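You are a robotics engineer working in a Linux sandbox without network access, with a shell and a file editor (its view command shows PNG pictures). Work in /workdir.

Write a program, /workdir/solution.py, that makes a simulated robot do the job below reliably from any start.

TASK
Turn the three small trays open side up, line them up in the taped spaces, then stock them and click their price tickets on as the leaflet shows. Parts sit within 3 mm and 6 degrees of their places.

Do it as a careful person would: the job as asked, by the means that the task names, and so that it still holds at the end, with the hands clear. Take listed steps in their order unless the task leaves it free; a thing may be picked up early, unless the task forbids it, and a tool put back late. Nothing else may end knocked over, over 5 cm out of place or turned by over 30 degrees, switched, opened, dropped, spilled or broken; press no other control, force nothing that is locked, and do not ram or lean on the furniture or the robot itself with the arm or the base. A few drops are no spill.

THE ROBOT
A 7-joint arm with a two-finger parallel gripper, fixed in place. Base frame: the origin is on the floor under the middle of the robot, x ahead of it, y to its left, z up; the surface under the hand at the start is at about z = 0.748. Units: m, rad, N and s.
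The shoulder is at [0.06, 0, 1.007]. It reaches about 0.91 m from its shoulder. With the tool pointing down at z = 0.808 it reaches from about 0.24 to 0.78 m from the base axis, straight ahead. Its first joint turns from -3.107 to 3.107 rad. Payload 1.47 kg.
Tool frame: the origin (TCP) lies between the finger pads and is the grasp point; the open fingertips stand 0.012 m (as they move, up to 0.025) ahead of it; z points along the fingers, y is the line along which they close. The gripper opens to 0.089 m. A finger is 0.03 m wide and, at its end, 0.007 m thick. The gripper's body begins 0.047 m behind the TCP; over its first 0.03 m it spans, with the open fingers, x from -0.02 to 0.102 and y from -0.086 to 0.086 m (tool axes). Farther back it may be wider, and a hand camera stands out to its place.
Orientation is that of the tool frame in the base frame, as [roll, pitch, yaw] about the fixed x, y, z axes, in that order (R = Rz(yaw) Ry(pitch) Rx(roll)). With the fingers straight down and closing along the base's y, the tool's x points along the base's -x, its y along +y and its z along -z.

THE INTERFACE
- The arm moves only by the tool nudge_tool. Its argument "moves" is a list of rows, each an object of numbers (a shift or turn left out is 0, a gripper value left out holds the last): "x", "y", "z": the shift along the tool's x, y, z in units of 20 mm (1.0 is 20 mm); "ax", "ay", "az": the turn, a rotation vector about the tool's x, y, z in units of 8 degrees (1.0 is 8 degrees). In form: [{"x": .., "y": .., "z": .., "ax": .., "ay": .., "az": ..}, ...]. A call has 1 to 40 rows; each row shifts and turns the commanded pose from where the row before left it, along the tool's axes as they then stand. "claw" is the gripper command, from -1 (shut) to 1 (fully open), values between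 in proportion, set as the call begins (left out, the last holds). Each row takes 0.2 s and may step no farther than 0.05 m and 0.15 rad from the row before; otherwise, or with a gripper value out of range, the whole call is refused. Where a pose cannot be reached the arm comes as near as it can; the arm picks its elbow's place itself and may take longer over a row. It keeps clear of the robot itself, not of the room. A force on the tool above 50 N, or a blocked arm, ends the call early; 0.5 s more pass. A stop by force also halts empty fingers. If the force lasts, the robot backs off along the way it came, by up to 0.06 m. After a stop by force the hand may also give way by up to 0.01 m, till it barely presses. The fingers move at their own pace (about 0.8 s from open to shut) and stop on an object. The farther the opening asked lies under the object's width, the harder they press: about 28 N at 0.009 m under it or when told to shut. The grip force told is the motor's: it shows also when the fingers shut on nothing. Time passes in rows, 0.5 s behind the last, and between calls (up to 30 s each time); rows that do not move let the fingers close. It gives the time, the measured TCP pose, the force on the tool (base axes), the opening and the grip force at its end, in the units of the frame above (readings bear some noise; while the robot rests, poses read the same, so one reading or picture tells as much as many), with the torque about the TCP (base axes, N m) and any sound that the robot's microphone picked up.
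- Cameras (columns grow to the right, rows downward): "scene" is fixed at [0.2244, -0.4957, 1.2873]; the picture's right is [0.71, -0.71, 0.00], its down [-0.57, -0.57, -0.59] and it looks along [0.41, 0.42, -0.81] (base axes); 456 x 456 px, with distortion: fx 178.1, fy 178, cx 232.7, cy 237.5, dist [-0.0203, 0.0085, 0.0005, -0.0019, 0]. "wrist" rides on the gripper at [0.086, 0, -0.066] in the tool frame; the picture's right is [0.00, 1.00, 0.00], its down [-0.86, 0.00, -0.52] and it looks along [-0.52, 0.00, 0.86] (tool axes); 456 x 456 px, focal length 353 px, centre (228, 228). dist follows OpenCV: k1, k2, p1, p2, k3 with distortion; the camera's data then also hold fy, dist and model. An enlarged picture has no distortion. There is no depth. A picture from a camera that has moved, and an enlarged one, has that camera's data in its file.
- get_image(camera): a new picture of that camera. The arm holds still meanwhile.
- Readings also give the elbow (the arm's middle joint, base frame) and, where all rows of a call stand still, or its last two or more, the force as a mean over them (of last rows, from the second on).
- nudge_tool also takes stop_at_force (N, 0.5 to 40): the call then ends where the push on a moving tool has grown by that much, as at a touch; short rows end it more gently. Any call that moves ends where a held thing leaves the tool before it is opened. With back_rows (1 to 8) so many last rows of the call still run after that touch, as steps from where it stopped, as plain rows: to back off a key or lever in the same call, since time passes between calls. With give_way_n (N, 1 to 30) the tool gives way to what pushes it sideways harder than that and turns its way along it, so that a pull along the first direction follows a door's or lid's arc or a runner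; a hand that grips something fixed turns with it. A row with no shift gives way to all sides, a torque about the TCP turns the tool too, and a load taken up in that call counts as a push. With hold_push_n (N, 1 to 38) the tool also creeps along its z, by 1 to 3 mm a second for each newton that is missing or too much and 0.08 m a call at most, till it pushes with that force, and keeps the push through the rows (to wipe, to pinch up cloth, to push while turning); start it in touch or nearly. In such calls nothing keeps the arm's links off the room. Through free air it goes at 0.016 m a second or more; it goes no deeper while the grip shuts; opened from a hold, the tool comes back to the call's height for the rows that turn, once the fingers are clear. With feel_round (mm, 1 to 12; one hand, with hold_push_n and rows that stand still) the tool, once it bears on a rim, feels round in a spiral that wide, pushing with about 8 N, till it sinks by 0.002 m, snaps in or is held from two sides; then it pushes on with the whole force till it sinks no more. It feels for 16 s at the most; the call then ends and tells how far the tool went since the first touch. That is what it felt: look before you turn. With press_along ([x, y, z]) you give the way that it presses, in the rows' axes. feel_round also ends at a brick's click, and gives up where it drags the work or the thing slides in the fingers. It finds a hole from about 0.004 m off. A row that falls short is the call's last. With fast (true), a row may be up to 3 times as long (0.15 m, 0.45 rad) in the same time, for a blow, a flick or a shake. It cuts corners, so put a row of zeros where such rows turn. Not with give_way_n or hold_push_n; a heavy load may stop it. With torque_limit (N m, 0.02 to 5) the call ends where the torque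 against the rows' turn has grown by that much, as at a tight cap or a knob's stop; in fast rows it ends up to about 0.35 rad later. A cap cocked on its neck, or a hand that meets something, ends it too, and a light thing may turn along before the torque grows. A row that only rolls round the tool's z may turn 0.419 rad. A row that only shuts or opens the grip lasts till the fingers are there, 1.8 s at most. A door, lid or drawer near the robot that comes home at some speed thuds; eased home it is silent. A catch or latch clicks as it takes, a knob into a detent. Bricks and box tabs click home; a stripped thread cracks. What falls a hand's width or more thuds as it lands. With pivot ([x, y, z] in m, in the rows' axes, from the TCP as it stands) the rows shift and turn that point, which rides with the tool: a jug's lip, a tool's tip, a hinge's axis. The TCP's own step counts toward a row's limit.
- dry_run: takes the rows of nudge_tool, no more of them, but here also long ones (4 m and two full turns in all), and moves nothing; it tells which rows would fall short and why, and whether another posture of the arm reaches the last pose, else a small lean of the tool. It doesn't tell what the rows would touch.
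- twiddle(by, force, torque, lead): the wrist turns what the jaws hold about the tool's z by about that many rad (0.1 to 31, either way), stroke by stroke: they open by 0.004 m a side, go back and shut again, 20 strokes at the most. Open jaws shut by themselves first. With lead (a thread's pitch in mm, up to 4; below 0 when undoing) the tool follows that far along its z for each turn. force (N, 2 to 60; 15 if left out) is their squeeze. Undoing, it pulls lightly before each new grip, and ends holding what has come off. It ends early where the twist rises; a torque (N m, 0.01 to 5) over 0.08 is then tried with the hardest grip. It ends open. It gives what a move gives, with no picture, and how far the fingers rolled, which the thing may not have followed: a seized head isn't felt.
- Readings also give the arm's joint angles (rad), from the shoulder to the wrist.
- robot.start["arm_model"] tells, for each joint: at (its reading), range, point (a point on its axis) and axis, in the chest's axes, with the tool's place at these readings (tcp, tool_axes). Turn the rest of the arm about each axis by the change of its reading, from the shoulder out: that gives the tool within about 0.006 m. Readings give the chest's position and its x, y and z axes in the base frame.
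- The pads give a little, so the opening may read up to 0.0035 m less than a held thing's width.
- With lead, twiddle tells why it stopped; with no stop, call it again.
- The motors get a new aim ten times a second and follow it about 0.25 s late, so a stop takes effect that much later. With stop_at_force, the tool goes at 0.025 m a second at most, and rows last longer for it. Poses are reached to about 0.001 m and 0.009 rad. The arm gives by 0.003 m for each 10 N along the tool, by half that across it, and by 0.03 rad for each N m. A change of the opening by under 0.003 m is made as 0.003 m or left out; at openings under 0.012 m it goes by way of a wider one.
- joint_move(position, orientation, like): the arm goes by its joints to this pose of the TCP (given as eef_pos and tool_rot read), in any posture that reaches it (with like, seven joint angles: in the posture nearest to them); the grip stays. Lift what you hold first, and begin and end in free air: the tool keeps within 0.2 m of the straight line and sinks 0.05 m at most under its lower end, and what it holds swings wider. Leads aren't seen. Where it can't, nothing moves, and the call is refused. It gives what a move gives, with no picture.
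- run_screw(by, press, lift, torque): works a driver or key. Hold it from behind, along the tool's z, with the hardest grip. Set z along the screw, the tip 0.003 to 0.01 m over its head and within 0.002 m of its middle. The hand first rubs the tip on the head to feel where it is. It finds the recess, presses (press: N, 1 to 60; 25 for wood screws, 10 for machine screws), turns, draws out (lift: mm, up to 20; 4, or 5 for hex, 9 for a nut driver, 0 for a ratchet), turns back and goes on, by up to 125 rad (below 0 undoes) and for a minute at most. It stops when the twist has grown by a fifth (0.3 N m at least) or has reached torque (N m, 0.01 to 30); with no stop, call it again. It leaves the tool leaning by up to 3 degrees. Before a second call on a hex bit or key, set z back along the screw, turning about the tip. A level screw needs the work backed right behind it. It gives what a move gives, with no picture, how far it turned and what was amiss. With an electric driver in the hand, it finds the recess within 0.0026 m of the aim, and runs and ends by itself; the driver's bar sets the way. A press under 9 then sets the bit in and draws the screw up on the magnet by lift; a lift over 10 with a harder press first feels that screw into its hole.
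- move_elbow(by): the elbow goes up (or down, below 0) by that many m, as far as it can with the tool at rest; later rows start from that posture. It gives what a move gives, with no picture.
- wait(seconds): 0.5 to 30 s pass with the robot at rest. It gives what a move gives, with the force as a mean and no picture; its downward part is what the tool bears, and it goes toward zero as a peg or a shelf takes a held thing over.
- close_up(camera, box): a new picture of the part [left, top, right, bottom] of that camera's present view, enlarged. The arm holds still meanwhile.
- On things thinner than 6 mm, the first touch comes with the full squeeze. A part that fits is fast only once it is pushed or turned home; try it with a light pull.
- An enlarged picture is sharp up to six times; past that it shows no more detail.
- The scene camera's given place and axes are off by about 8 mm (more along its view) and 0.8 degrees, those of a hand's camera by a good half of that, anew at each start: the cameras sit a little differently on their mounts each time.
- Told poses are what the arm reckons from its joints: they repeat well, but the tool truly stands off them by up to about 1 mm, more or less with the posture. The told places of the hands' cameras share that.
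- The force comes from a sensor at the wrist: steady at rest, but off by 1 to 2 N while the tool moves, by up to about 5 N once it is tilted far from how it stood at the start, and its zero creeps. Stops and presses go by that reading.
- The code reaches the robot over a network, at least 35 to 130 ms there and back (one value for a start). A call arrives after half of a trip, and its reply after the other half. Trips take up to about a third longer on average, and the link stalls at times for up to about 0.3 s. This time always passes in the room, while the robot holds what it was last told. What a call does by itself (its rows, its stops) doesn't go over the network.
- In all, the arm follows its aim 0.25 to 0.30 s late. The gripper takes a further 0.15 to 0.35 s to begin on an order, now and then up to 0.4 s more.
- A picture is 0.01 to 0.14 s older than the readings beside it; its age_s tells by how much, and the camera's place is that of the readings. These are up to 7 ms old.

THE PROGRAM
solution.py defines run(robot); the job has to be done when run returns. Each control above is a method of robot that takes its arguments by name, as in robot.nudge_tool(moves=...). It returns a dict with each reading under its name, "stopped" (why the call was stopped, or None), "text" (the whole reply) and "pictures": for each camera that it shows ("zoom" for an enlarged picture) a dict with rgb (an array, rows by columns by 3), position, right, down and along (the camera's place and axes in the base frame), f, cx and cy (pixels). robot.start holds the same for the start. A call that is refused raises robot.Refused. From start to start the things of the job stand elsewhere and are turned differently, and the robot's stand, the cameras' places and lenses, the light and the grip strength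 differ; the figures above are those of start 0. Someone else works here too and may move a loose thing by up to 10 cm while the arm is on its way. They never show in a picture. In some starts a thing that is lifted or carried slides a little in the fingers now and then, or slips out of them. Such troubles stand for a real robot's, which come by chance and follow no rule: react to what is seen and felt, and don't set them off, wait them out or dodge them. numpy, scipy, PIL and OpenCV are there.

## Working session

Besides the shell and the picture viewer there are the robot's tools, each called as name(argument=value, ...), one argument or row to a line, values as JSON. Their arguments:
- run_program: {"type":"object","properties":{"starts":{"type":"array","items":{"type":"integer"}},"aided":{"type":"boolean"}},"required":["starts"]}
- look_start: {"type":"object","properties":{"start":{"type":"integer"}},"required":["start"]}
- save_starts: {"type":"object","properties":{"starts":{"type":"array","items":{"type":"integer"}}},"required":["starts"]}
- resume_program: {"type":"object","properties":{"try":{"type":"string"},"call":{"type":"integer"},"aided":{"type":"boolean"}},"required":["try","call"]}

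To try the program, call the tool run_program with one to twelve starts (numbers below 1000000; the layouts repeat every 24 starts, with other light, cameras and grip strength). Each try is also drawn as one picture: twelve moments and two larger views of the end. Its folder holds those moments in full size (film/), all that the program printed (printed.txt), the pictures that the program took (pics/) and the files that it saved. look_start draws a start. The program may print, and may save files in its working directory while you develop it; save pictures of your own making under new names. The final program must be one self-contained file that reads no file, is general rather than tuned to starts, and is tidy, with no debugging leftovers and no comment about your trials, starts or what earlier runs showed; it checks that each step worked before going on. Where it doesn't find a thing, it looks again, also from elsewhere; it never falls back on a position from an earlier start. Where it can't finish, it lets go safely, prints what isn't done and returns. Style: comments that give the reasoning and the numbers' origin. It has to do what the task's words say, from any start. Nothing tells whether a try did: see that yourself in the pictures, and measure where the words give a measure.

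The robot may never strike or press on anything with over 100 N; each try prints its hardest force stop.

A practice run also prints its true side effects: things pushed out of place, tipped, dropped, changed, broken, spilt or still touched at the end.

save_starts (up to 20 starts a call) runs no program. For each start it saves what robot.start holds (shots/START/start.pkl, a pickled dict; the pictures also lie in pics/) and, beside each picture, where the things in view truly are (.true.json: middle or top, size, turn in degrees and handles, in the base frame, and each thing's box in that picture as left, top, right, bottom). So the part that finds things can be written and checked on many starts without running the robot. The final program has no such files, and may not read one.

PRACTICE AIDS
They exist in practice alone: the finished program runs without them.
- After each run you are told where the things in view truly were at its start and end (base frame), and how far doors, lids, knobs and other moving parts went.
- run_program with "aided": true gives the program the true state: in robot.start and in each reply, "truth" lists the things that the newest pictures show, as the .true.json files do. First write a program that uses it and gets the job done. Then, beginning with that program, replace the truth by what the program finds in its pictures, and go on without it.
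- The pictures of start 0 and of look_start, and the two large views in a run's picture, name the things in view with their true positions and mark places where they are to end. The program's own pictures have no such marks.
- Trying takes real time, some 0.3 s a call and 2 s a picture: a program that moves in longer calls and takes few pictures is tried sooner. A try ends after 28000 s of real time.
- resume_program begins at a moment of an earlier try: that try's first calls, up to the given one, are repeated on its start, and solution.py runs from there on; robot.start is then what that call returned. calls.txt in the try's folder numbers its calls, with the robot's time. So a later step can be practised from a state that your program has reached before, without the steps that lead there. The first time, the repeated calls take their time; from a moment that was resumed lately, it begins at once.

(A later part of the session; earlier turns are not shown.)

```bash
cd /workdir; for s in 42 43; do echo == $s; head -c 3500 runs/057_start$s/log.txt; echo; sed -n 1,60p runs/057_start$s/trace.txt | cut -c1-220; done
```

```text
== 42
[0 t0 cpu0] STEP find the plate
[28 t38 cpu17] STEP look over the bench
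[40 t67 cpu22] STEP slide the tray for the green cartons up to the studs
[42 t71 cpu22] seen green down [-2.6 54.8  0. ] -2.36 1.0 1 0.0
[46 t76 cpu22] pressed 2.88 [ 0.4  0.6 -0.1] [-1.7 -0.8  5.6]
[47 t77 cpu22] pressed 4.17 [ 0.8  0.8 -0.2] [-2.3 -1.1  7.9]
[48 t79 cpu22] dragged [ 2.2  2.6 -0.1] [0.9 1.1 6.2]
[51 t82 cpu22] seen green down [-30.2  10.7   0. ] 1.62 1.0 1 0.0
[51 t82 cpu22] STEP slide the tray for the blue cartons up to the studs
[54 t86 cpu22] seen blue down [  5.9 -36.2   0. ] -9.13 0.95 1 0.0
[58 t92 cpu23] pressed 2.88 [0.7 0.4 0. ] [-1.2  0.9  4.2]
[59 t92 cpu23] pressed 4.62 [1.  0.1 0. ] [-2.1  1.5  6.7]
[60 t94 cpu23] dragged [ 2.  -1.2 -0.2] [ 1.  -1.4  5.2]
[63 t97 cpu23] seen blue down [-30.3 -11.2   0. ] 1.71 0.94 1 0.0
[63 t97 cpu23] STEP slide the tray for the yellow cartons up to the studs
[66 t101 cpu23] seen yellow down [-6.8  2.5  0. ] 13.19 1.0 1 0.0
[71 t109 cpu23] pressed 2.88 [ 0.8 -0.4 -0.2] [-2.4  0.2  6.5]
[72 t110 cpu23] dragged [1.7 0.6 0. ] [1.6 0.4 4.9]
[76 t115 cpu23] seen yellow down [-27.4   1.3   0. ] 3.16 0.98 1 0.0
[81 t122 cpu23] pressed 2.88 [ 0.8 -0.5 -0.2] [-1.6  0.   6.2]
[82 t123 cpu23] dragged [ 1.9  0.2 -0.1] [0.  0.4 5.9]
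[86 t128 cpu23] seen yellow down [-27.3   0.8   0. ] 2.83 0.98 1 0.0
[86 t128 cpu24] STEP turn the tray for the yellow cartons
[88 t129 cpu24] seen yellow down [-27.2   1.1   0. ] 2.91 0.96 1 0.0
[93 t136 cpu24] pressed 2.88 [ 1.1 -0.3  0. ] [0.  0.8 5.8]
[94 t137 cpu24] pressed 4.05 [ 1.1 -0.3 -0.1] [-1.2  0.9  7.9]
[95 t138 cpu24] dragged [ 2.4 -0.3  0.1] [1.2 0.6 6.6]
[99 t143 cpu24] seen yellow down [-28.2   0.5   0. ] 2.15 0.97 1 0.0
[106 t160 cpu24] levered tool [446.9 -55.6 920. ] err [ 0.1 -0.2 -0.4] F [ 0.3 -0.5 -0.3] gap 88.9
[110 t166 cpu24] STOPPED nudge_tool stopped in row 9: the held thing left the tool; the commanded pose is now the measured one
[111 t166 cpu24] SOUND ['thud, thud']
[111 t166 cpu24] lifted tool [445.9 -55.8 935.8] err [ 0.4 -0.4  0.2] F [ 0.2 -0.4  0. ] gap 0.0
[111 t166 cpu24] PRINT Trying to turn the tray for the yellow cartons: the tray's wall isn't between the fingers.
[113 t170 cpu24] STEP turn the tray for the yellow cartons
[131 t203 cpu52] PRINT Trying to turn the tray for the yellow cartons: the tray of the yellow space isn't to be seen.
[133 t219 cpu52] STEP turn the tray for the yellow cartons
[157 t266 cpu81] PRINT Trying to turn the tray for the yellow cartons: the tray of the yellow space isn't to be seen.
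[159 t282 cpu81] STEP turn the tray for the yellow cartons
[181 t324 cpu110] PRINT Trying to turn the tray for the yellow cartons: the tray of the yellow space isn't to be seen.
[183 t340 cpu110] STEP turn the tray for the yellow cartons
[207 t387 cpu140] PRINT Trying to turn the tray for the yellow cartons: the tray of the yellow space isn't to be seen.
[209 t403 cpu140] STEP turn the tray for the yellow cartons
[235 t455 cpu168] PRINT Trying to turn the tray for the yellow cartons: the tray of the yellow space isn't to be seen.
[237 t471 cpu168] STEP turn the tray for the yellow cartons
[262 t519 cpu197] PRINT Trying to turn the tray for the yellow cartons: the tray of the yellow space isn't to be seen.
[264 t535 cpu197] STEP turn the tray for the yellow cartons
[285 t575 cpu225] PRINT Trying to turn the tray for the yellow cartons: the tray of the yellow space isn't to be seen.
[287 t591 cpu225] STEP turn the tray for the yellow cartons
1 t1.9 joint [ 453.2  299.5 1089.4] F[-0.1 -0.1  0.1] gap 88.9 0.1 q[ 0.6 -0.1  0.   1.8 -0.1  1.2 -1.5] 0 
2 t3.8 joint [ 476.3  272.1 1135.9] F[ 0.2 -0.1 -0.1] gap 88.9 0.0 q[ 0.6 -0.2  0.1  1.9 -0.1  1.1 -0.5] 0 
3 t5.7 joint [ 491.   241.7 1185.1] F[ 0.1 -0.3  0. ] gap 88.9 0.0 q[ 0.5 -0.3  0.   1.9 -0.2  1.   0.4] 0 
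5 t7.0 joint [ 490.4    4.4 1184.4] F[ 0.3 -0.5 -0.1] gap 88.9 0.0 q[ 0.1 -0.5 -0.1  2.1 -0.2  1.   0.3] 0 
7 t9.5 joint [ 492.2 -240.5 1184.2] F[ 0.2 -0.3  0. ] gap 88.9 0.1 q[-0.5 -0.3 -0.1  1.9  0.2  1.  -0.4] 0 
9 t12.9 joint [ 520.6 -190.9 1080.3] F[-0.1 -0.2 -0.1] gap 88.9 0.1 q[-0.3 -0.1 -0.1  1.9 -0.1  1.1  0.5] 0 
10 t14.7 joint [ 531.3 -147.8 1000.2] F[ 0.1 -0.1  0.1] gap 88.9 0.3 q[-0.2  0.1  0.1  1.9 -0.4  1.3  1.3] 0 
11 t16.5 joint [ 541.  -110.3  945.3] F[ 0.3 -0.5 -0.1] gap 88.9 0.0 q[ 0.1  0.3 -0.1  1.8 -0.6  1.4  2.2] 0 
13 t18.7 joint [ 553.8 -145.7  930.9] F[ 0.1 -0.1  0. ] gap 88.9 0.0 q[-0.1  0.3 -0.1  1.8 -0.3  1.3  1.1] 0 
14 t20.7 joint [ 580.5 -202.3  947.3] F[0.  0.3 0.1] gap 88.9 0.0 q[-0.3  0.3 -0.   1.7  0.   1.1 -0. ] 0 
16 t22.9 joint [512.3 -62.2 959.2] F[ 0.2 -0.2  0.2] gap 88.9 0.1 q[-0.2 -0.2 -0.   2.4  0.4  0.8 -1.1] 0 
18 t24.8 joint [580.7  82.6 947.3] F[0.  0.1 0. ] gap 88.9 0.0 q[ 0.2  0.2  0.   1.8 -0.   1.1 -0.2] 0 
20 t27.0 joint [553.9  26.4 930.7] F[ 0.  -0.1  0.4] gap 88.9 0.0 q[-0.1  0.3  0.   1.8  0.3  1.3 -1.3] 0 
21 t29.0 joint [541.3  -9.6 944.5] F[0.  0.  0.6] gap 88.9 0.0 q[-0.3  0.4  0.1  1.7  0.5  1.6 -2.4] 0 
23 t31.7 joint [590.   -0.2 939.4] F[ 0.1 -0.2  0.4] gap 88.9 0.0 q[-0.2  0.3  0.   1.8  0.3  1.2 -1.5] 0 
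24 t33.5 joint [646.4  41.6 984.2] F[ 0.1 -0.1  0.1] gap 88.9 0.1 q[ 0.   0.2  0.   1.9  0.1  0.8 -0.7] 0 
25 t35.3 joint [ 676.5  132.9 1065.9] F[ 0.2 -0.5  0.4] gap 88.9 0.1 q[ 0.2  0.1  0.   2.  -0.1  0.4  0.2] 0 
27 t37.5 joint [ 675.2 -268.4 1065.3] F[-0.1 -0.8 -0.2] gap 88.9 0.0 q[-0.5  0.3  0.   1.6  0.6  0.7 -1. ] 0 
29 t53.9 joint [ 603.4 -536.6 1074.1] F[-0.3 -0.8 -0.4] gap 88.9 0.1 q[-0.8  0.7 -0.   1.   0.2  1.  -0.4] 0 
31 t56.5 joint [ 664.7 -335.5 1074.5] F[-0.2 -0.5  0.1] gap 88.9 0.2 q[-0.4  0.3 -0.1  1.5  0.   0.8 -0. ] 0 
33 t59.2 joint [ 664.4 -135.  1074.4] F[-0.1 -0.1 -0.4] gap 88.9 0.1 q[-0.1  0.1 -0.1  1.8 -0.3  0.7  0.5] 0 
35 t61.9 joint [ 660.7   38.4 1075. ] F[ 0.2 -0.2 -0.1] gap 88.9 0.0 q[-0.1  0.   0.1  1.9  0.1  0.7 -0.2] 0 
37 t64.5 joint [ 660.9  237.9 1074.6] F[-0.3 -0.3  0.1] gap 88.9 0.1 q[ 0.3  0.2  0.1  1.7 -0.2  0.7  0.4] 0 
39 t67.3 joint [ 601.7  437.  1074.6] F[-0.1 -0.1  0.2] gap 88.9 0.0 q[ 0.8  0.4 -0.   1.4 -0.4  0.9  0.7] 0 
41 t70.8 joint [467.5 231.  985.4] F[-0.1 -0.1  0.1] gap 88.9 0.1 q[ 0.5 -0.3  0.   2.5 -0.4  0.5  0.7] 0 
43 t72.4 joint [497.5 238.2 898.3] F[ 0.1 -0.1  0. ] gap 88.9 0.2 q[ 0.5  0.2 -0.   2.   0.   0.9  0.5] 0 
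44 t73.6 nudge [497.6 238.1 842.8] F[-0.2  0.1  0.2] gap 88.9 0.1 q[ 0.5  0.3 -0.   2.1  0.   0.8  0.5] 2 
45 t75.2 nudge [497.4 238.4 831.2] F[0.1 0.1 0.3] gap 88.9 0.2 q[ 0.5  0.3 -0.   2.1  0.   0.8  0.5] 5 
46 t76.2 nudge [497.2 238.4 827.9] F[-1.7 -0.8  5.6] gap 89.1 0.3 q[ 0.5  0.3 -0.   2.1  0.   0.7  0.5] 2 
47 t77.0 nudge [497.6 238.6 827.8] F[-2.3 -1.1  7.9] gap 89.1 0.6 q[ 0.5  0.3 -0.   2.1  0.   0.7  0.5] 1 
48 t78.7 nudge [469.8 194.2 827.9] F[0.9 1.1 6.2] gap 89.1 1.2 q[ 0.5  0.2 -0.   2.3  0.   0.7  0.4] 5 
49 t79.9 nudge [467.8 191.8 898.1] F[ 0.   0.  -0.1] gap 88.9 0.1 q[ 0.5  0.  -0.   2.2  0.   0.9  0.4] 3 
50 t82.0 joint [444.7 212.6 985.2] F[-0.1 -0.1 -0.1] gap 88.9 0.0 q[ 0.6 -0.2  0.1  2.3 -0.6  0.9  1.6] 0 
52 t84.1 joint [534.4  -4.1 969.3] F[ 0.  -0.2  0.1] gap 88.9 0.0 q[ 0.  -0.2 -0.   2.4 -0.2  0.7  0.7] 0 
53 t86.0 joint [ 481.2 -309.3  984.8] F[ 0.  -0.2  0. ] gap 88.9 0.0 q[-0.5 -0.1 -0.1  2.4  0.1  0.4 -0.2] 0 
55 t87.8 joint [ 506.  -329.5  897.9] F[0.1 0.2 0.3] gap 88.9 0.1 q[-0.5  0.3 -0.1  1.8  0.   1.  -0.5] 0 
56 t88.8 nudge [ 505.8 -328.8  843.2] F[0.1 0.  0.3] gap 88.9 0.0 q[-0.5  0.4 -0.1  1.9  0.1  0.9 -0.5] 2 
57 t90.5 nudge [ 505.7 -328.7  830.7] F[-0.1  0.3  0.4] gap 88.9 0.0 q[-0.5  0.4 -0.1  1.9  0.1  0.8 -0.5] 5 
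58 t91.5 nudge [ 505.9 -328.8  828. ] F[-1.2  0.9  4.2] gap 88.9 0.3 q[-0.5  0.4 -0.1  1.9  0.1  0.8 -0.5] 2 
59 t92.3 nudge [ 506.2 -329.1  828. ] F[-2.1  1.5  6.7] gap 89.1 0.7 q[-0.5  0.4 -0.1  1.9  0.1  0.8 -0.5] 1 
60 t93.7 nudge [ 469.1 -303.4  827.8] F[ 1.  -1.4  5.2] gap 89.1 0.6 q[-0.6  0.3 -0.1  2.1  0.   0.8 -0.7] 4 
61 t95.7 nudge [ 467.5 -301.8  898.3] F[ 0.2  0.2 -0.1] gap 88.9 0.1 q[-0.6  0.2 -0.1  2.   0.   0.9 -0.7] 3 
62 t97.2 joint [ 443.7 -282.9  984.7] F[ 0.1 -0.2  0.2] gap 88.9 0.0 q[-0.6 -0.3 -0.   2.5  0.1  0.4 -0.2] 0 
64 t99.5 joint [ 490.1 -120.9  964. ] F[0.1 0.  0.1] gap 88.9 0.1 q[-0.2 -0.3  0.   2.4 -0.2  0.7  0.7] 0 
65 t101.4 joint [489.2 -15.  984.6] F[ 0.1 -0.2 -0.2] gap 88.9 0.0 q[ 0.1 -0.2  0.1  2.3 -0.6  1.1  1.7] 0 
67 t103.6 joint [485.3 -31.  933.6] F[0.2 0.  0. ] gap 88.9 0.1 q[ 0.  -0.1  0.   2.3 -0.3  1.   0.7] 0 
68 t105.6 joint [492.5 -53.1 897.5] F[0.  0.3 0.2] gap 88.9 0.0 q[-0.  -0.  -0.1  2.3  0.   0.9 -0.4] 0 
69 t106.6 nudge [492.9 -52.8 843.1] F[0.2 0.  0.1] gap 88.9 0.0 q[-0.   0.1 -0.1  2.3  0.   0.7 -0.4] 2 
70 t108.2 nudge [492.6 -52.5 830.7] F[0.  0.1 0.2] gap 88.9 0.0 q[-0.   0.1 -0.1  2.3  0.   0.7 -0.4] 5 
71 t109.3 nudge [493.3 -52.9 827.8] F[-2.4  0.2  6.5] gap 89.1 0.8 q[-0.   0.1 -0.1  2.3  0.   0.7 -0.4] 2 
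72 t110.5 nudge [469.3 -54.5 828. ] F[1.6 0.4 4.9] gap 89.1 0.7 q[-0.   0.  -0.1  2.4  0.   0.7 -0.1] 3 
73 t111.7 nudge [467.8 -55.2 898.1] F[-0.1  0.   0.1] gap 88.9 0.1 q[-0.  -0.1 -0.1  2.4 -0.   0.9 -0.1] 3 
74 t113.4 joint [454.7 -70.7 934.9] F[-0.1  0.   0. ] gap 88.9 0.1 q[-0.2 -0.2 -0.1  2.4  0.3  0.9 -0.9] 0 
75 t115.1 joint [453.  -85.6 984.3] F[ 0.  -0.1  0.4] gap 88.9 0.0 q[-0.4 -0.3 -0.1  2.4  0.6  1.  -1.7] 0 
77 t117.0 joint [457.3 -72.1 934.9] F[0.  0.1 0.4] gap 88.9 0.1 q[-0.3 -0.2 -0.   2.4  0.3  0.9 -0.9] 0 
78 t118.7 joint [472.3 -54.3 897.1] F[0.  0.1 0. ] gap 88.9 0.0 q[-0.3 -0.1  0.1  2.4  0.   0.9 -0.2] 0 
79 t119.7 nudge [472.2 -54.3 842.9] F[ 0.2 -0.1  0.3] gap 88.9 0.0 q[-0.3  0.   0.1  2.4  0.   0.7 -0.2] 2 
80 t121.3 nudge [471.9 -54.2 830.9] F[0.1 0.1 0.1] gap 88.9 0.1 q[-0.3  0.   0.1  2.4 -0.   0.7 -0.2] 5 
81 t122.4 nudge [472.7 -54.2 827.8] F[-1.6  0.   6.2] gap 88.9 0.3 q[-0.3  0.1  0.1  2.4 -0.   0.7 -0.2] 2 
82 t123.4 nudge [470.1 -54.9 827.9] F[0.  0.4 5.9] gap 89.1 0.0 q[-0.3  0.   0.1  2.4 -0.   0.7 -0.1] 1 
== 43
[0 t0 cpu0] STEP find the plate
[27 t36 cpu16] STEP look over the bench
[39 t65 cpu20] STEP slide the tray for the green cartons up to the studs
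[41 t68 cpu20] seen green down [-18.6  50.    0. ] -0.2 1.0 1 0.0
[45 t74 cpu20] pressed 2.88 [ 0.5 -0.2  0.5] [-1.9 -0.6  5.8]
[46 t75 cpu20] dragged [1.5 1.2 0.4] [0.5 2.6 5.8]
[50 t80 cpu20] seen green down [-29.6  10.8   0. ] -0.32 1.0 1 0.0
[50 t80 cpu20] STEP slide the tray for the blue cartons up to the studs
[53 t85 cpu20] seen blue down [  5.3 -55.7   0. ] -11.02 0.97 1 0.0
[57 t90 cpu21] pressed 2.88 [0.5 0.1 0.5] [-1.6  1.7  5.3]
[58 t91 cpu21] pressed 4.17 [0.6 0.1 0.4] [-2.5  1.3  6.8]
[59 t93 cpu21] dragged [ 1.6 -1.4  0.3] [ 0.6 -1.3  4.7]
[62 t96 cpu21] seen blue down [-29.9 -10.1   0. ] 0.99 1.0 1 0.0
[62 t96 cpu21] STEP slide the tray for the yellow cartons up to the studs
[65 t101 cpu21] seen yellow down [ 9.  -7.4  0. ] 18.53 0.99 1 0.0
[70 t109 cpu21] pressed 2.88 [ 0.5 -0.4  0.5] [-2.3  0.9  6.3]
[71 t110 cpu21] dragged [ 1.6 -1.   0.2] [0.9 0.4 5.3]
[75 t115 cpu21] seen yellow down [-28.4  -1.8   0. ] 0.53 0.99 1 0.0
[75 t115 cpu21] STEP turn the tray for the yellow cartons
[77 t116 cpu21] seen yellow down [-28.5  -2.    0. ] 0.58 1.0 1 0.0
[84 t133 cpu22] levered tool [ 397.4 -107.2  920.5] err [-0.  -0.3  0.4] F [-1.   0.4 -0.5] gap 88.9
[89 t140 cpu22] lifted tool [ 396.3 -107.   935.7] err [ 0.2 -0.1  0.3] F [-1.1  0.5 -1.4] gap 2.9
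[90 t143 cpu22] above tool [ 373.1 -104.7  905.2] err [ 0.3 -0.1  0.6] F [-0.5  0.  -1.1] gap 2.9
[92 t148 cpu22] down tool [ 372.5 -104.7  802.1] err [-0.3 -0.1  1.5] F [-0.4  0.2  0. ] gap 2.9
[97 t154 cpu22] seen yellow up [-4.6  0.6  0. ] 0.05 1.0 1 0.0
[97 t154 cpu22] STEP turn the tray for the green cartons
[99 t157 cpu22] seen green down [-29.8  11.1   0. ] -0.25 1.0 1 0.0
[104 t171 cpu22] levered tool [396.3 144.2 920.2] err [ 0.3 -0.4  0.1] F [-0.8  0.3 -0.7] gap 88.9
[108 t177 cpu22] STOPPED nudge_tool stopped in row 9: the held thing left the tool; the commanded pose is now the measured one
[109 t178 cpu22] SOUND ['thud']
[109 t178 cpu22] lifted tool [395.  144.6 935. ] err [ 0.2  0.  -0.4] F [-1.1  0.3 -0.3] gap 0.0
[109 t178 cpu22] PRINT Trying to turn the tray for the green cartons: the tray's wall isn't between the fingers.
[111 t182 cpu22] STEP turn the tray for the green cartons
[130 t220 cpu51] PRINT Trying to turn the tray for the green cartons: the tray of the green space isn't to be seen.
[132 t236 cpu51] STEP turn the tray for the green cartons
[154 t280 cpu80] PRINT Trying to turn the tray for the green cartons: the tray of the green space isn't to be seen.
[156 t296 cpu80] STEP turn the tray for the green cartons
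[177 t337 cpu109] PRINT Trying to turn the tray for the green cartons: the tray of the green space isn't to be seen.
[179 t354 cpu109] STEP turn the tray for the green cartons
[200 t397 cpu138] PRINT Trying to turn the tray for the green cartons: the tray of the green space isn't to be seen.
[202 t412 cpu138] STEP turn the tray for the green cartons
[230 t468 cpu166] PRINT Trying to turn the tray for the green cartons: the tray of the green space isn't to be seen.
[232 t484 cpu166] STEP turn the tray for the green cartons
[256 t532 cpu195] PRINT Trying to turn the tray for the green cartons: the tray of the green space isn't to be seen.
[258 t548 cpu195] STEP turn the tray for the green cartons
[283 t597 cpu224] PRINT Trying to turn the tray for the green cartons: the tray of the green space isn't to be see
1 t2.0 joint [ 518.8  -33.6 1109.9] F[-0.3  0.2  0.2] gap 88.9 0.1 q[-0.1 -0.3  0.1  2.  -0.1  1.2  1.5] 0 
2 t4.1 joint [ 491.3  242.1 1185.3] F[-0.3  0.1  0.2] gap 88.9 0.0 q[ 0.5 -0.3  0.1  1.9 -0.2  1.   0.4] 0 
4 t6.2 joint [ 491.2    6.9 1185.1] F[-0.3  0.5 -0.2] gap 88.9 0.0 q[ 0.1 -0.5 -0.1  2.1 -0.2  1.   0.3] 0 
6 t7.9 joint [ 492.  -240.9 1185.7] F[-0.1  0.9  0.3] gap 88.9 0.1 q[-0.5 -0.3 -0.1  1.9  0.2  1.  -0.4] 0 
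8 t11.3 joint [ 504.2 -199.8 1077.5] F[0.  0.4 0.2] gap 88.9 0.1 q[-0.3 -0.2 -0.1  2.  -0.1  1.1  0.4] 0 
9 t13.1 joint [ 499.  -168.4  996. ] F[-0.4  0.8 -0.4] gap 88.9 0.0 q[-0.3  0.   0.1  2.  -0.4  1.2  1.3] 0 
10 t14.9 joint [ 497.3 -146.1  946. ] F[-0.6  1.  -0.1] gap 88.9 0.0 q[ 0.   0.2 -0.   2.  -0.7  1.3  2.2] 0 
12 t17.2 joint [ 509.3 -180.6  931.4] F[-0.5  0.4  0.3] gap 88.9 0.1 q[-0.2  0.2 -0.   1.9 -0.3  1.2  1. ] 0 
13 t19.3 joint [ 536.7 -238.5  946.9] F[-0.2  0.6 -0.1] gap 88.9 0.0 q[-0.4  0.2 -0.   1.8  0.   1.1 -0.1] 0 
15 t21.4 joint [468.5 -98.  958.9] F[0.1 0.2 0.3] gap 88.9 0.0 q[-0.4 -0.3  0.   2.4  0.4  0.8 -1.2] 0 
17 t23.5 joint [536.7  46.7 947.2] F[-0.2  0.1 -0.2] gap 88.9 0.0 q[ 0.   0.1  0.1  2.  -0.   1.  -0.3] 0 
19 t25.6 joint [511.1  -9.1 931.8] F[-0.6  0.1 -0.5] gap 88.9 0.1 q[-0.2  0.2  0.   1.9  0.3  1.3 -1.3] 0 
20 t27.7 joint [497.1 -46.3 945. ] F[ 0.3 -0.4 -0.3] gap 88.9 0.0 q[-0.4  0.3  0.   1.8  0.5  1.6 -2.4] 0 
22 t30.4 joint [545.2 -34.2 942.9] F[ 0.1  0.1 -0.3] gap 88.9 0.2 q[-0.2  0.1  0.   1.9  0.3  1.2 -1.6] 0 
23 t32.1 joint [597.1   4.5 985.9] F[-0.1  0.3 -0.2] gap 88.9 0.1 q[-0.1  0.   0.1  2.1  0.2  0.8 -0.8] 0 
24 t33.9 joint [ 626.7   83.9 1066.4] F[0.2 0.2 0.1] gap 88.9 0.0 q[ 0.1 -0.1  0.1  2.2  0.   0.4  0. ] 0 
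26 t36.2 joint [ 627.3 -316.2 1066.1] F[ 0.2  0.7 -0.1] gap 88.9 0.1 q[-0.6  0.2 -0.   1.7  0.7  0.8 -1.1] 0 
28 t53.3 joint [ 556.9 -584.  1073.6] F[-0.3  0.8  0.2] gap 88.9 0.1 q[-0.9  0.7 -0.   0.9  0.3  1.  -0.5] 0 
30 t55.6 joint [ 616.3 -383.4 1073.2] F[-0.1  1.1 -0.2] gap 88.9 0.0 q[-0.6  0.3 -0.1  1.6  0.1  0.7 -0.1] 0 
32 t57.7 joint [ 616.4 -183.9 1074.8] F[-0.1  0.7 -0.2] gap 88.9 0.0 q[-0.3 -0.   0.   2.  -0.2  0.7  0.4] 0 
34 t60.1 joint [ 617.    16.2 1073.9] F[-0.4  0.8 -0.2] gap 88.9 0.1 q[-0.1 -0.1  0.2  2.  -0.4  0.8  0.9] 0 
36 t63.2 joint [ 611.8  188.1 1074. ] F[-0.3  0.2 -0.1] gap 88.9 0.1 q[ 0.  -0.   0.3  2.  -0.1  0.7  0.3] 0 
38 t65.3 joint [ 551.9  387.8 1073.9] F[-0.2  0.7  0.4] gap 88.9 0.0 q[ 0.7  0.2  0.1  1.7 -0.4  0.8  0.8] 0 
40 t67.5 joint [407.3 202.  984.2] F[-0.2  1.   0. ] gap 88.9 0.0 q[ 0.7 -0.4  0.1  2.4 -0.6  1.   1.6] 0 
42 t70.0 joint [431.6 182.9 897.8] F[-0.5  0.3  0.3] gap 88.9 0.0 q[ 0.5 -0.1 -0.   2.4 -0.   0.9  0.5] 0 
43 t71.0 nudge [431.8 182.9 842.8] F[-0.3  0.7 -0.3] gap 88.9 0.0 q[ 0.5  0.  -0.   2.4 -0.   0.7  0.5] 2 
44 t72.7 nudge [431.  182.6 830.7] F[ 0.   0.5 -0.3] gap 88.9 0.0 q[ 0.5  0.  -0.   2.4 -0.   0.7  0.5] 5 
45 t73.7 nudge [432.  183.1 828.2] F[-1.9 -0.6  5.8] gap 89.2 0.0 q[ 0.5  0.  -0.   2.4  0.   0.7  0.5] 2 
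46 t75.2 nudge [420.3 143.4 828.1] F[0.5 2.6 5.8] gap 89.2 0.1 q[ 0.4 -0.  -0.1  2.5 -0.   0.6  0.4] 4 
47 t76.4 nudge [418.7 141.9 898.5] F[0.  0.5 0.7] gap 88.9 0.0 q[ 0.4 -0.2 -0.1  2.5 -0.   0.9  0.4] 3 
48 t78.5 joint [419.2 115.7 932.5] F[-0.9  0.2 -0.6] gap 88.9 0.1 q[ 0.3 -0.3 -0.1  2.4  0.3  1.  -0.7] 0 
49 t80.5 joint [428.8 103.2 984.4] F[-0.1  0.  -0.3] gap 88.9 0.0 q[ 0.1 -0.3 -0.1  2.4  0.6  1.1 -1.8] 0 
51 t83.1 joint [ 498.2 -131.2  972.5] F[0.2 0.5 0. ] gap 88.9 0.1 q[-0.3 -0.2 -0.1  2.3  0.4  0.8 -1.2] 0 
52 t84.6 joint [ 432.1 -377.5  984.2] F[0.2 0.8 0.3] gap 88.9 0.0 q[-0.6 -0.1 -0.2  2.3  0.3  0.4 -0.6] 0 
54 t86.4 joint [ 455.4 -398.3  897.7] F[-0.4  0.6  0.1] gap 88.9 0.3 q[-0.6  0.4 -0.2  1.8  0.1  1.  -0.7] 0 
55 t87.5 nudge [ 455.1 -397.8  842.7] F[-0.1  0.6  0. ] gap 88.9 0.1 q[-0.7  0.4 -0.1  1.8  0.1  0.9 -0.6] 2 
56 t89.2 nudge [ 455.5 -397.9  830.5] F[-0.5  0.5  0. ] gap 88.9 0.0 q[-0.7  0.5 -0.1  1.8  0.1  0.8 -0.7] 5 
57 t90.2 nudge [ 456.  -398.3  828.2] F[-1.6  1.7  5.3] gap 88.9 0.2 q[-0.7  0.5 -0.1  1.8  0.1  0.8 -0.7] 2 
58 t91.0 nudge [ 456.1 -398.3  828.1] F[-2.5  1.3  6.8] gap 89.2 0.1 q[-0.7  0.5 -0.1  1.8  0.1  0.8 -0.7] 1 
59 t92.9 nudge [ 419.7 -352.7  828. ] F[ 0.6 -1.3  4.7] gap 89.2 0.2 q[-0.7  0.3 -0.1  2.1  0.   0.7 -0.8] 6 
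60 t94.9 nudge [ 417.8 -352.   898.4] F[-0.1  0.5 -0.1] gap 88.9 0.1 q[-0.7  0.2 -0.1  2.   0.   0.9 -0.8] 3 
61 t96.4 joint [ 394.5 -332.8  985. ] F[-0.2  1.   0.3] gap 88.9 0.1 q[-0.7 -0.3 -0.1  2.5  0.3  0.4 -0.5] 0 
63 t98.7 joint [ 452.8 -174.4  966.5] F[-0.3  0.6  0. ] gap 88.9 0.2 q[-0.4 -0.3 -0.   2.5 -0.2  0.7  0.5] 0 
64 t100.7 joint [456.4 -74.5 984.7] F[-0.3  1.  -0.1] gap 88.9 0.0 q[-0.  -0.4  0.1  2.5 -0.6  1.   1.6] 0 
66 t103.0 joint [453.4 -91.2 935.7] F[-0.2  0.4  0.5] gap 88.9 0.1 q[-0.1 -0.2  0.   2.4 -0.3  0.9  0.5] 0 
67 t105.0 joint [ 459.  -112.   897.5] F[-0.3  0.2  0. ] gap 88.9 0.1 q[-0.2 -0.1 -0.1  2.4 -0.   0.9 -0.6] 0 
68 t106.0 nudge [ 459.1 -111.9  842.9] F[-0.6  0.4  0.1] gap 88.9 0.2 q[-0.2  0.  -0.1  2.4  0.   0.7 -0.6] 2 
69 t107.7 nudge [ 459.1 -112.1  830.5] F[-0.5  0.4  0.2] gap 88.9 0.1 q[-0.2  0.  -0.1  2.4  0.   0.7 -0.6] 5 
70 t108.7 nudge [ 459.7 -112.4  828.2] F[-2.3  0.9  6.3] gap 89.2 0.1 q[-0.2  0.1 -0.1  2.4  0.   0.7 -0.6] 2 
71 t110.2 nudge [ 419.6 -105.4  827.9] F[0.9 0.4 5.3] gap 89.2 1.1 q[-0.2 -0.1 -0.1  2.6 -0.   0.6 -0.2] 4 
72 t111.5 nudge [ 417.3 -104.6  897.6] F[-0.4  0.3 -0.2] gap 88.9 0.1 q[-0.2 -0.2 -0.1  2.5 -0.   0.9 -0.2] 3 
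73 t113.2 joint [ 403.8 -122.5  933.1] F[-0.4 -0.2 -0.2] gap 88.9 0.0 q[-0.4 -0.3 -0.1  2.5  0.3  1.  -1. ] 0 
74 t114.9 joint [ 403.8 -135.7  984.8] F[ 0.2  0.2 -0.3] gap 88.9 0.0 q[-0.6 -0.4 -0.1  2.4  0.6  1.1 -1.8] 0 
76 t116.0 joint [ 406.  -136.9  984.4] F[-0.1  0.2  0.2] gap 88.9 0.1 q[-0.6 -0.4 -0.1  2.4  0.6  1.1 -1.8] 0 
78 t118.3 joint [ 428.9 -122.4  952.9] F[-0.3  0.3  0.3] gap 88.9 0.0 q[-0.5 -0.1 -0.1  2.2  0.3  1.3 -0.7] 0 
79 t120.3 joint [ 450.7 -113.   915.4] F[-0.8  0.5 -0.1] gap 88.9 0.0 q[-0.4  0.1  0.   2.   0.1  1.4  0.3] 0 
80 t122.3 joint [ 476.4 -106.4  875.7] F[-0.9  0.4 -0.1] gap 88.9 0.1 q[-0.1  0.4 -0.1  1.8 -0.1  1.5  1.4] 0 
81 t123.7 nudge [ 481.  -106.6  812.2] F[-0.7  0.5 -0.2] gap 88.9 0.0 q[-0.1  0.6 -0.1  1.6 -0.1  1.5  1.4] 4 
82 t125.3 nudge [ 480.8 -106.6  800.2] F[-0.7  0.4 -0.1] gap 88.9 0.1 q[-0.1  0.6 -0.1  1.7 -0.1  1.5  1.4] 5 
83 t126.8 nudge [ 469.7 -106.2  800.1] F[-0.5  0.7  0.1] gap 88.9 0.0 q[-0.1  0.6 -0.1  1.7 -0.1  1.5  1.4] 4 
```

View /workdir/runs/057_start42/film.png

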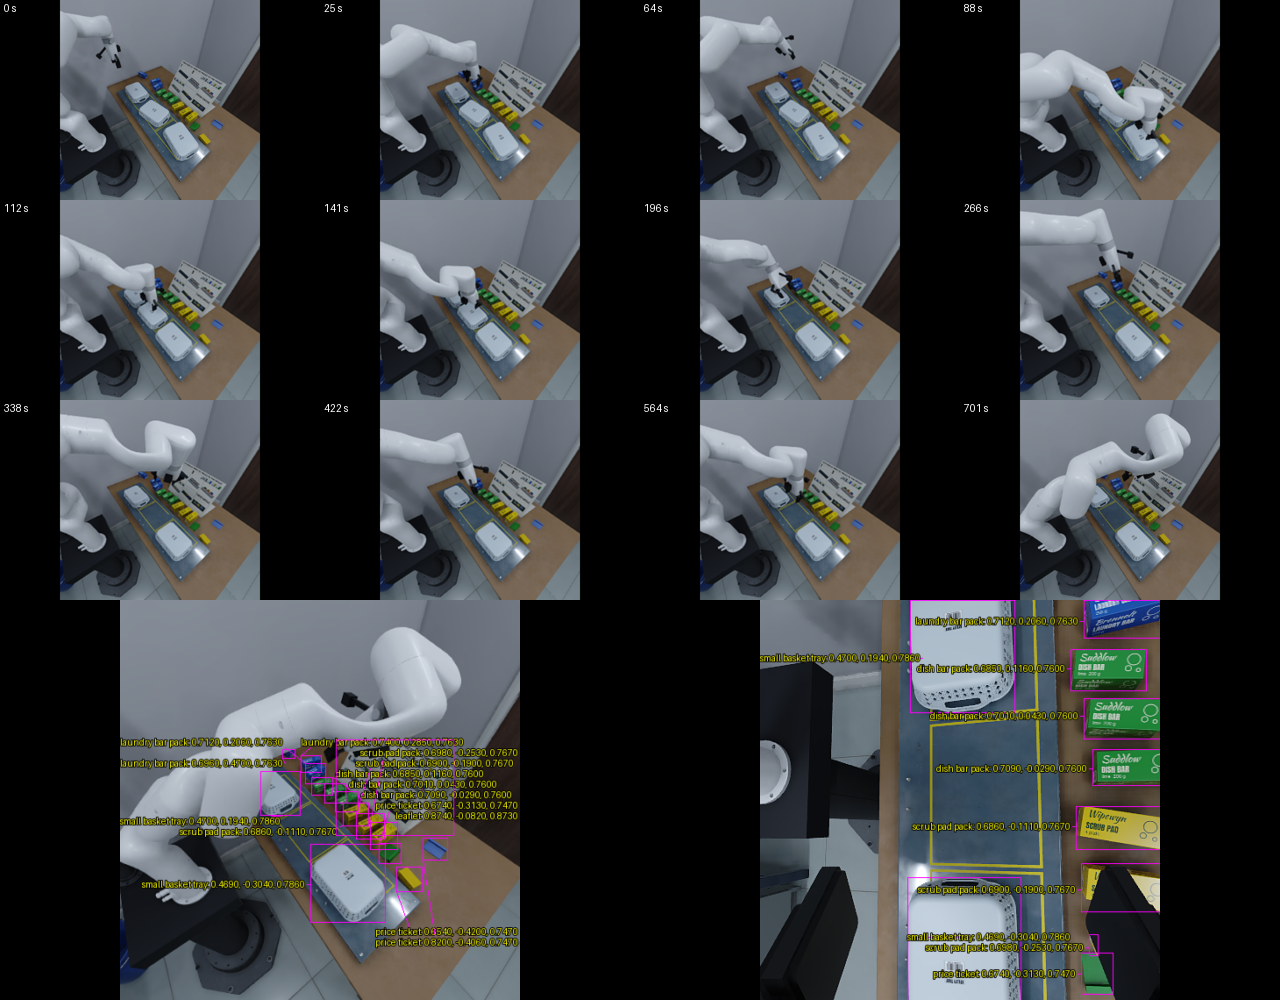

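```bash
cd /workdir; sed -n 78,95p runs/057_start42/trace.txt | cut -c1-200; echo; grep -n "^10[0-9] \|^11[0-2] " runs/057_start42/trace.txt | cut -c1-220; echo;  grep -n "^8[4-9] \|^10[3-9] \|^11[0-1] " runs/057_start43/trace.txt | cut -c1-220; echo; for d in runs/05[3-7]_*; do grep -H -A3 "levered" $d/log.txt | grep -i "STOPPED\|SOUND" ; done | cut -c1-200
```

```text
103 t150.2 nudge [530.9 -52.6 812.5] F[ 0.6 -0.1  0.6] gap 88.9 0.2 q[-0.   0.8 -0.1  1.4 -0.   1.7  1.5] 4 
104 t151.9 nudge [530.4 -52.7 800.6] F[ 0.2 -0.2  0.2] gap 88.9 0.1 q[-0.   0.8 -0.1  1.4 -0.   1.6  1.5] 5 
105 t153.3 nudge [519.2 -52.5 800.1] F[ 0.3 -0.1  0. ] gap 88.9 0.1 q[-0.   0.8 -0.1  1.5 -0.   1.6  1.5] 4 
106 t159.5 nudge [446.9 -55.6 920. ] F[ 0.3 -0.5 -0.3] gap 88.9 0.0 q[-0.   0.7 -0.1  1.4 -0.1  2.1  1.4] 28 
107 t161.1 nudge [451.  -55.  912.3] F[ 0.2 -0.4  0.1] gap 62.0 0.4 q[-0.   0.7 -0.1  1.4 -0.1  2.1  1.4] 2 
108 t162.1 nudge [451.2 -55.3 903.3] F[ 0.3 -0.4  0.2] gap 36.1 0.1 q[-0.   0.7 -0.1  1.4 -0.1  2.1  1.4] 2 
109 t163.3 nudge [449.6 -55.4 905.7] F[-2.5 -0.3  7.4] gap 32.3 26.7 q[-0.   0.7 -0.1  1.4 -0.1  2.1  1.4] 1 
110 t165.5 nudge [445.6 -55.8 934.5] F[ 0.2 -0.5  0. ] gap 0.0 22.5 q[-0.   0.7 -0.1  1.4 -0.1  2.1  1.4] 9 stopped in row 9: the held thing left the tool; the commande
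111 t166.3 nudge [445.9 -55.8 935.8] F[ 0.2 -0.4  0. ] gap 0.0 22.9 q[-0.   0.7 -0.1  1.4 -0.1  2.1  1.4] 1 
112 t167.4 wait [445.9 -55.8 935.7] F[ 0.1 -0.4  0.1] gap 0.0 22.4 q[-0.   0.7 -0.1  1.4 -0.1  2.1  1.4] 0 
113 t170.3 nudge [ 480.3  -54.2 1016. ] F[ 0.  -0.6  0.1] gap 0.0 22.3 q[-0.   0.8 -0.1  0.9 -0.1  2.5  1.4] 11 
114 t172.1 nudge [ 480.2  -54.1 1016.5] F[ 0.1 -0.6  0.2] gap 88.4 0.0 q[-0.   0.8 -0.1  0.9 -0.1  2.5  1.4] 1 
115 t173.8 joint [ 487.   -67.  1004.5] F[0.1 0.  0.1] gap 88.4 0.0 q[ 0.1  0.3 -0.   1.6 -0.3  1.8  1.5] 0 
116 t175.4 joint [468.1 -17.1 984.4] F[ 0.2 -0.2  0.1] gap 88.4 0.1 q[ 0.2 -0.3  0.   2.4 -0.6  1.1  1.7] 0 
118 t178.5 joint [ 457.1   53.4 1015.1] F[ 0.  -0.1 -0.3] gap 88.4 0.0 q[ 0.4 -0.2  0.1  2.2 -0.7  1.4  2. ] 0 
120 t179.8 joint [ 416.   -42.4 1030.9] F[ 0.   0.3 -0.1] gap 88.4 0.1 q[ 0.1 -0.4  0.   2.3 -0.4  1.3  2.2] 0 
122 t181.7 joint [ 527.1  -42.5 1031.7] F[-0.2 -0.1 -0.4] gap 88.4 0.0 q[ 0.2  0.  -0.1  1.9 -0.4  1.4  1.4] 0 
124 t196.1 joint [467.2 -17.2 984.3] F[ 0.2 -0.3  0.1] gap 88.4 0.0 q[ 0.2 -0.3  0.   2.4 -0.6  1.1  1.8] 0 

75:100 t144.9 joint [482.7 -66.6 957. ] F[-0.2 -0.1  0.3] gap 88.9 0.0 q[-0.3 -0.  -0.   2.1  0.4  1.2 -0.6] 0 
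76:101 t146.8 joint [505.7 -56.5 919.2] F[0.1 0.  0.7] gap 88.9 0.1 q[-0.2  0.2  0.   1.9  0.2  1.4  0.4] 0 
77:102 t148.8 joint [525.2 -53.2 875.9] F[ 0.2 -0.1  0.3] gap 88.9 0.0 q[-0.   0.5 -0.1  1.6 -0.   1.6  1.5] 0 
78:103 t150.2 nudge [530.9 -52.6 812.5] F[ 0.6 -0.1  0.6] gap 88.9 0.2 q[-0.   0.8 -0.1  1.4 -0.   1.7  1.5] 4 
79:104 t151.9 nudge [530.4 -52.7 800.6] F[ 0.2 -0.2  0.2] gap 88.9 0.1 q[-0.   0.8 -0.1  1.4 -0.   1.6  1.5] 5 
80:105 t153.3 nudge [519.2 -52.5 800.1] F[ 0.3 -0.1  0. ] gap 88.9 0.1 q[-0.   0.8 -0.1  1.5 -0.   1.6  1.5] 4 
81:106 t159.5 nudge [446.9 -55.6 920. ] F[ 0.3 -0.5 -0.3] gap 88.9 0.0 q[-0.   0.7 -0.1  1.4 -0.1  2.1  1.4] 28 
82:107 t161.1 nudge [451.  -55.  912.3] F[ 0.2 -0.4  0.1] gap 62.0 0.4 q[-0.   0.7 -0.1  1.4 -0.1  2.1  1.4] 2 
83:108 t162.1 nudge [451.2 -55.3 903.3] F[ 0.3 -0.4  0.2] gap 36.1 0.1 q[-0.   0.7 -0.1  1.4 -0.1  2.1  1.4] 2 
84:109 t163.3 nudge [449.6 -55.4 905.7] F[-2.5 -0.3  7.4] gap 32.3 26.7 q[-0.   0.7 -0.1  1.4 -0.1  2.1  1.4] 1 
85:110 t165.5 nudge [445.6 -55.8 934.5] F[ 0.2 -0.5  0. ] gap 0.0 22.5 q[-0.   0.7 -0.1  1.4 -0.1  2.1  1.4] 9 stopped in row 9: the held thing left the tool; the commande
86:111 t166.3 nudge [445.9 -55.8 935.8] F[ 0.2 -0.4  0. ] gap 0.0 22.9 q[-0.   0.7 -0.1  1.4 -0.1  2.1  1.4] 1 
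87:112 t167.4 wait [445.9 -55.8 935.7] F[ 0.1 -0.4  0.1] gap 0.0 22.4 q[-0.   0.7 -0.1  1.4 -0.1  2.1  1.4] 0 

61:84 t133.0 nudge [ 397.4 -107.2  920.5] F[-1.   0.4 -0.5] gap 88.9 0.0 q[-0.1  0.5 -0.1  1.6 -0.1  2.   1.4] 28 
62:85 t134.0 nudge [ 401.1 -107.4  912.6] F[-0.8  0.4  0.1] gap 61.9 0.0 q[-0.1  0.6 -0.1  1.6 -0.1  2.   1.4] 2 
63:86 t135.6 nudge [ 401.2 -107.5  903.5] F[-0.8  0.2 -0.2] gap 35.9 0.0 q[-0.1  0.6 -0.1  1.6 -0.1  2.   1.4] 2 
64:87 t136.8 nudge [ 400.5 -107.8  905.4] F[-3.3  0.5  6.3] gap 32.5 26.2 q[-0.1  0.6 -0.1  1.6 -0.1  2.   1.4] 1 
65:88 t139.3 nudge [ 396.3 -107.   936.1] F[-1.2  0.5 -1.3] gap 2.9 24.8 q[-0.1  0.5 -0.1  1.6 -0.2  2.   1.3] 9 
66:89 t140.1 nudge [ 396.3 -107.   935.7] F[-1.1  0.5 -1.4] gap 2.9 25.1 q[-0.1  0.5 -0.1  1.6 -0.2  2.   1.3] 1 
78:103 t164.9 nudge [468.9 144.  800.8] F[-0.4  0.3 -0.7] gap 88.9 0.1 q[0.2 0.6 0.  1.7 0.1 1.5 1.8] 4 
79:104 t171.1 nudge [396.3 144.2 920.2] F[-0.8  0.3 -0.7] gap 88.9 0.0 q[0.2 0.6 0.1 1.6 0.2 2.  1.8] 28 
80:105 t172.2 nudge [400.5 144.9 913. ] F[-0.9  0.5 -0.4] gap 61.9 0.2 q[0.2 0.6 0.1 1.6 0.2 2.  1.8] 2 
81:106 t173.2 nudge [400.1 144.6 902.7] F[-1.1  0.4 -0.8] gap 35.9 0.2 q[0.2 0.6 0.1 1.6 0.2 2.  1.8] 2 
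82:107 t174.4 nudge [398.4 145.  905.3] F[-3.9  0.   6.6] gap 31.7 27.1 q[0.2 0.6 0.1 1.6 0.2 2.  1.8] 1 
83:108 t177.0 nudge [394.8 144.8 936.5] F[-1.1  0.  -0.3] gap 0.0 22.0 q[0.2 0.5 0.1 1.6 0.2 2.  1.8] 9 stopped in row 9: the held thing left the tool; the commande
84:109 t177.9 nudge [395.  144.6 935. ] F[-1.1  0.3 -0.3] gap 0.0 22.2 q[0.2 0.5 0.1 1.6 0.2 2.  1.8] 1 
85:110 t178.9 wait [395.  144.6 935.2] F[-1.1  0.2 -0.3] gap 0.0 22.3 q[0.2 0.5 0.1 1.6 0.2 2.  1.8] 0 
86:111 t181.8 nudge [ 429.9  144.  1015.2] F[-0.9 -0.1 -0.1] gap 0.0 22.5 q[0.2 0.6 0.1 1.2 0.2 2.3 1.9] 11 

runs/055_start6/log.txt-[153 t242 cpu17] STOPPED nudge_tool stopped in row 8: the held thing left the tool; the commanded pose is now the measured one
runs/056_start25/log.txt-[112 t171 cpu26] STOPPED nudge_tool stopped in row 13: the held thing left the tool; the commanded pose is now the measured one
runs/056_start25/log.txt-[112 t171 cpu26] SOUND ['thud']
runs/056_start35/log.txt-[92 t143 cpu21] STOPPED nudge_tool stopped in row 8: the held thing left the tool; the commanded pose is now the measured one
runs/057_start40/log.txt-[92 t150 cpu23] STOPPED nudge_tool stopped in row 4: the held thing left the tool; the commanded pose is now the measured one
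runs/057_start42/log.txt-[110 t166 cpu24] STOPPED nudge_tool stopped in row 9: the held thing left the tool; the commanded pose is now the measured one
runs/057_start42/log.txt-[111 t166 cpu24] SOUND ['thud, thud']
runs/057_start43/log.txt-[108 t177 cpu22] STOPPED nudge_tool stopped in row 9: the held thing left the tool; the commanded pose is now the measured one
runs/057_start43/log.txt-[109 t178 cpu22] SOUND ['thud']
```

```bash
cd /workdir; cat runs/*/log.txt | grep -c "levered"; grep -H "wall isn't between" runs/*/log.txt | cut -c1-200; grep -H -A6 "levered" runs/*/log.txt | grep -i "STOPPED" | cut -c1-200; ls runs/057_start42/film runs/057_start42/pics | head -60
```

```text
212
runs/057_start42/log.txt:[111 t166 cpu24] PRINT Trying to turn the tray for the yellow cartons: the tray's wall isn't between the fingers.
runs/057_start43/log.txt:[109 t178 cpu22] PRINT Trying to turn the tray for the green cartons: the tray's wall isn't between the fingers.
runs/051_start3/log.txt-[109 t168 cpu16] STOPPED nudge_tool stopped in row 8: the held thing left the tool; the commanded pose is now the measured one
runs/051_start3/log.txt-[109 t168 cpu16] PRINT Trying to turn the tray for the green cartons: stopped in row 8: the held thing left the tool; the commanded pose is now the measured one.
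runs/055_start6/log.txt-[153 t242 cpu17] STOPPED nudge_tool stopped in row 8: the held thing left the tool; the commanded pose is now the measured one
runs/056_start25/log.txt-[112 t171 cpu26] STOPPED nudge_tool stopped in row 13: the held thing left the tool; the commanded pose is now the measured one
runs/056_start25/log.txt-[112 t171 cpu26] PRINT Trying to turn the tray for the yellow cartons: stopped in row 13: the held thing left the tool; the commanded pose is now the measured one.
runs/056_start35/log.txt-[92 t143 cpu21] STOPPED nudge_tool stopped in row 8: the held thing left the tool; the commanded pose is now the measured one
runs/057_start40/log.txt-[92 t150 cpu23] STOPPED nudge_tool stopped in row 4: the held thing left the tool; the commanded pose is now the measured one
runs/057_start40/log.txt-[92 t150 cpu23] PRINT Trying to turn the tray for the yellow cartons: stopped in row 4: the held thing left the tool; the commanded pose is now the measured one.
runs/057_start42/log.txt-[110 t166 cpu24] STOPPED nudge_tool stopped in row 9: the held thing left the tool; the commanded pose is now the measured one
runs/057_start43/log.txt-[108 t177 cpu22] STOPPED nudge_tool stopped in row 9: the held thing left the tool; the commanded pose is now the measured one
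runs/057_start42/film:
00_0s.png
01_25s.png
02_64s.png
03_88s.png
04_112s.png
05_141s.png
06_196s.png
07_266s.png
08_338s.png
09_422s.png
10_564s.png
11_701s.png

runs/057_start42/pics:
000_scene.json
000_scene.png
000_wrist.json
000_wrist.png
005_wrist.json
005_wrist.png
007_wrist.json
007_wrist.png
009_wrist.json
009_wrist.png
014_wrist.json
014_wrist.png
018_wrist.json
018_wrist.png
020_wrist.json
020_wrist.png
023_wrist.json
023_wrist.png
026_wrist.json
026_wrist.png
031_wrist.json
031_wrist.png
034_wrist.json
034_wrist.png
037_wrist.json
037_wrist.png
039_wrist.json
039_wrist.png
042_wrist.json
042_wrist.png
044_wrist.json
044_wrist.png
047_wrist.json
047_wrist.png
049_wrist.json
049_wrist.png
052_wrist.json
052_wrist.png
063_wrist.json
063_wrist.png
066_wrist.json
066_wrist.png
077_wrist.json
077_wrist.png
081_wrist.json
```

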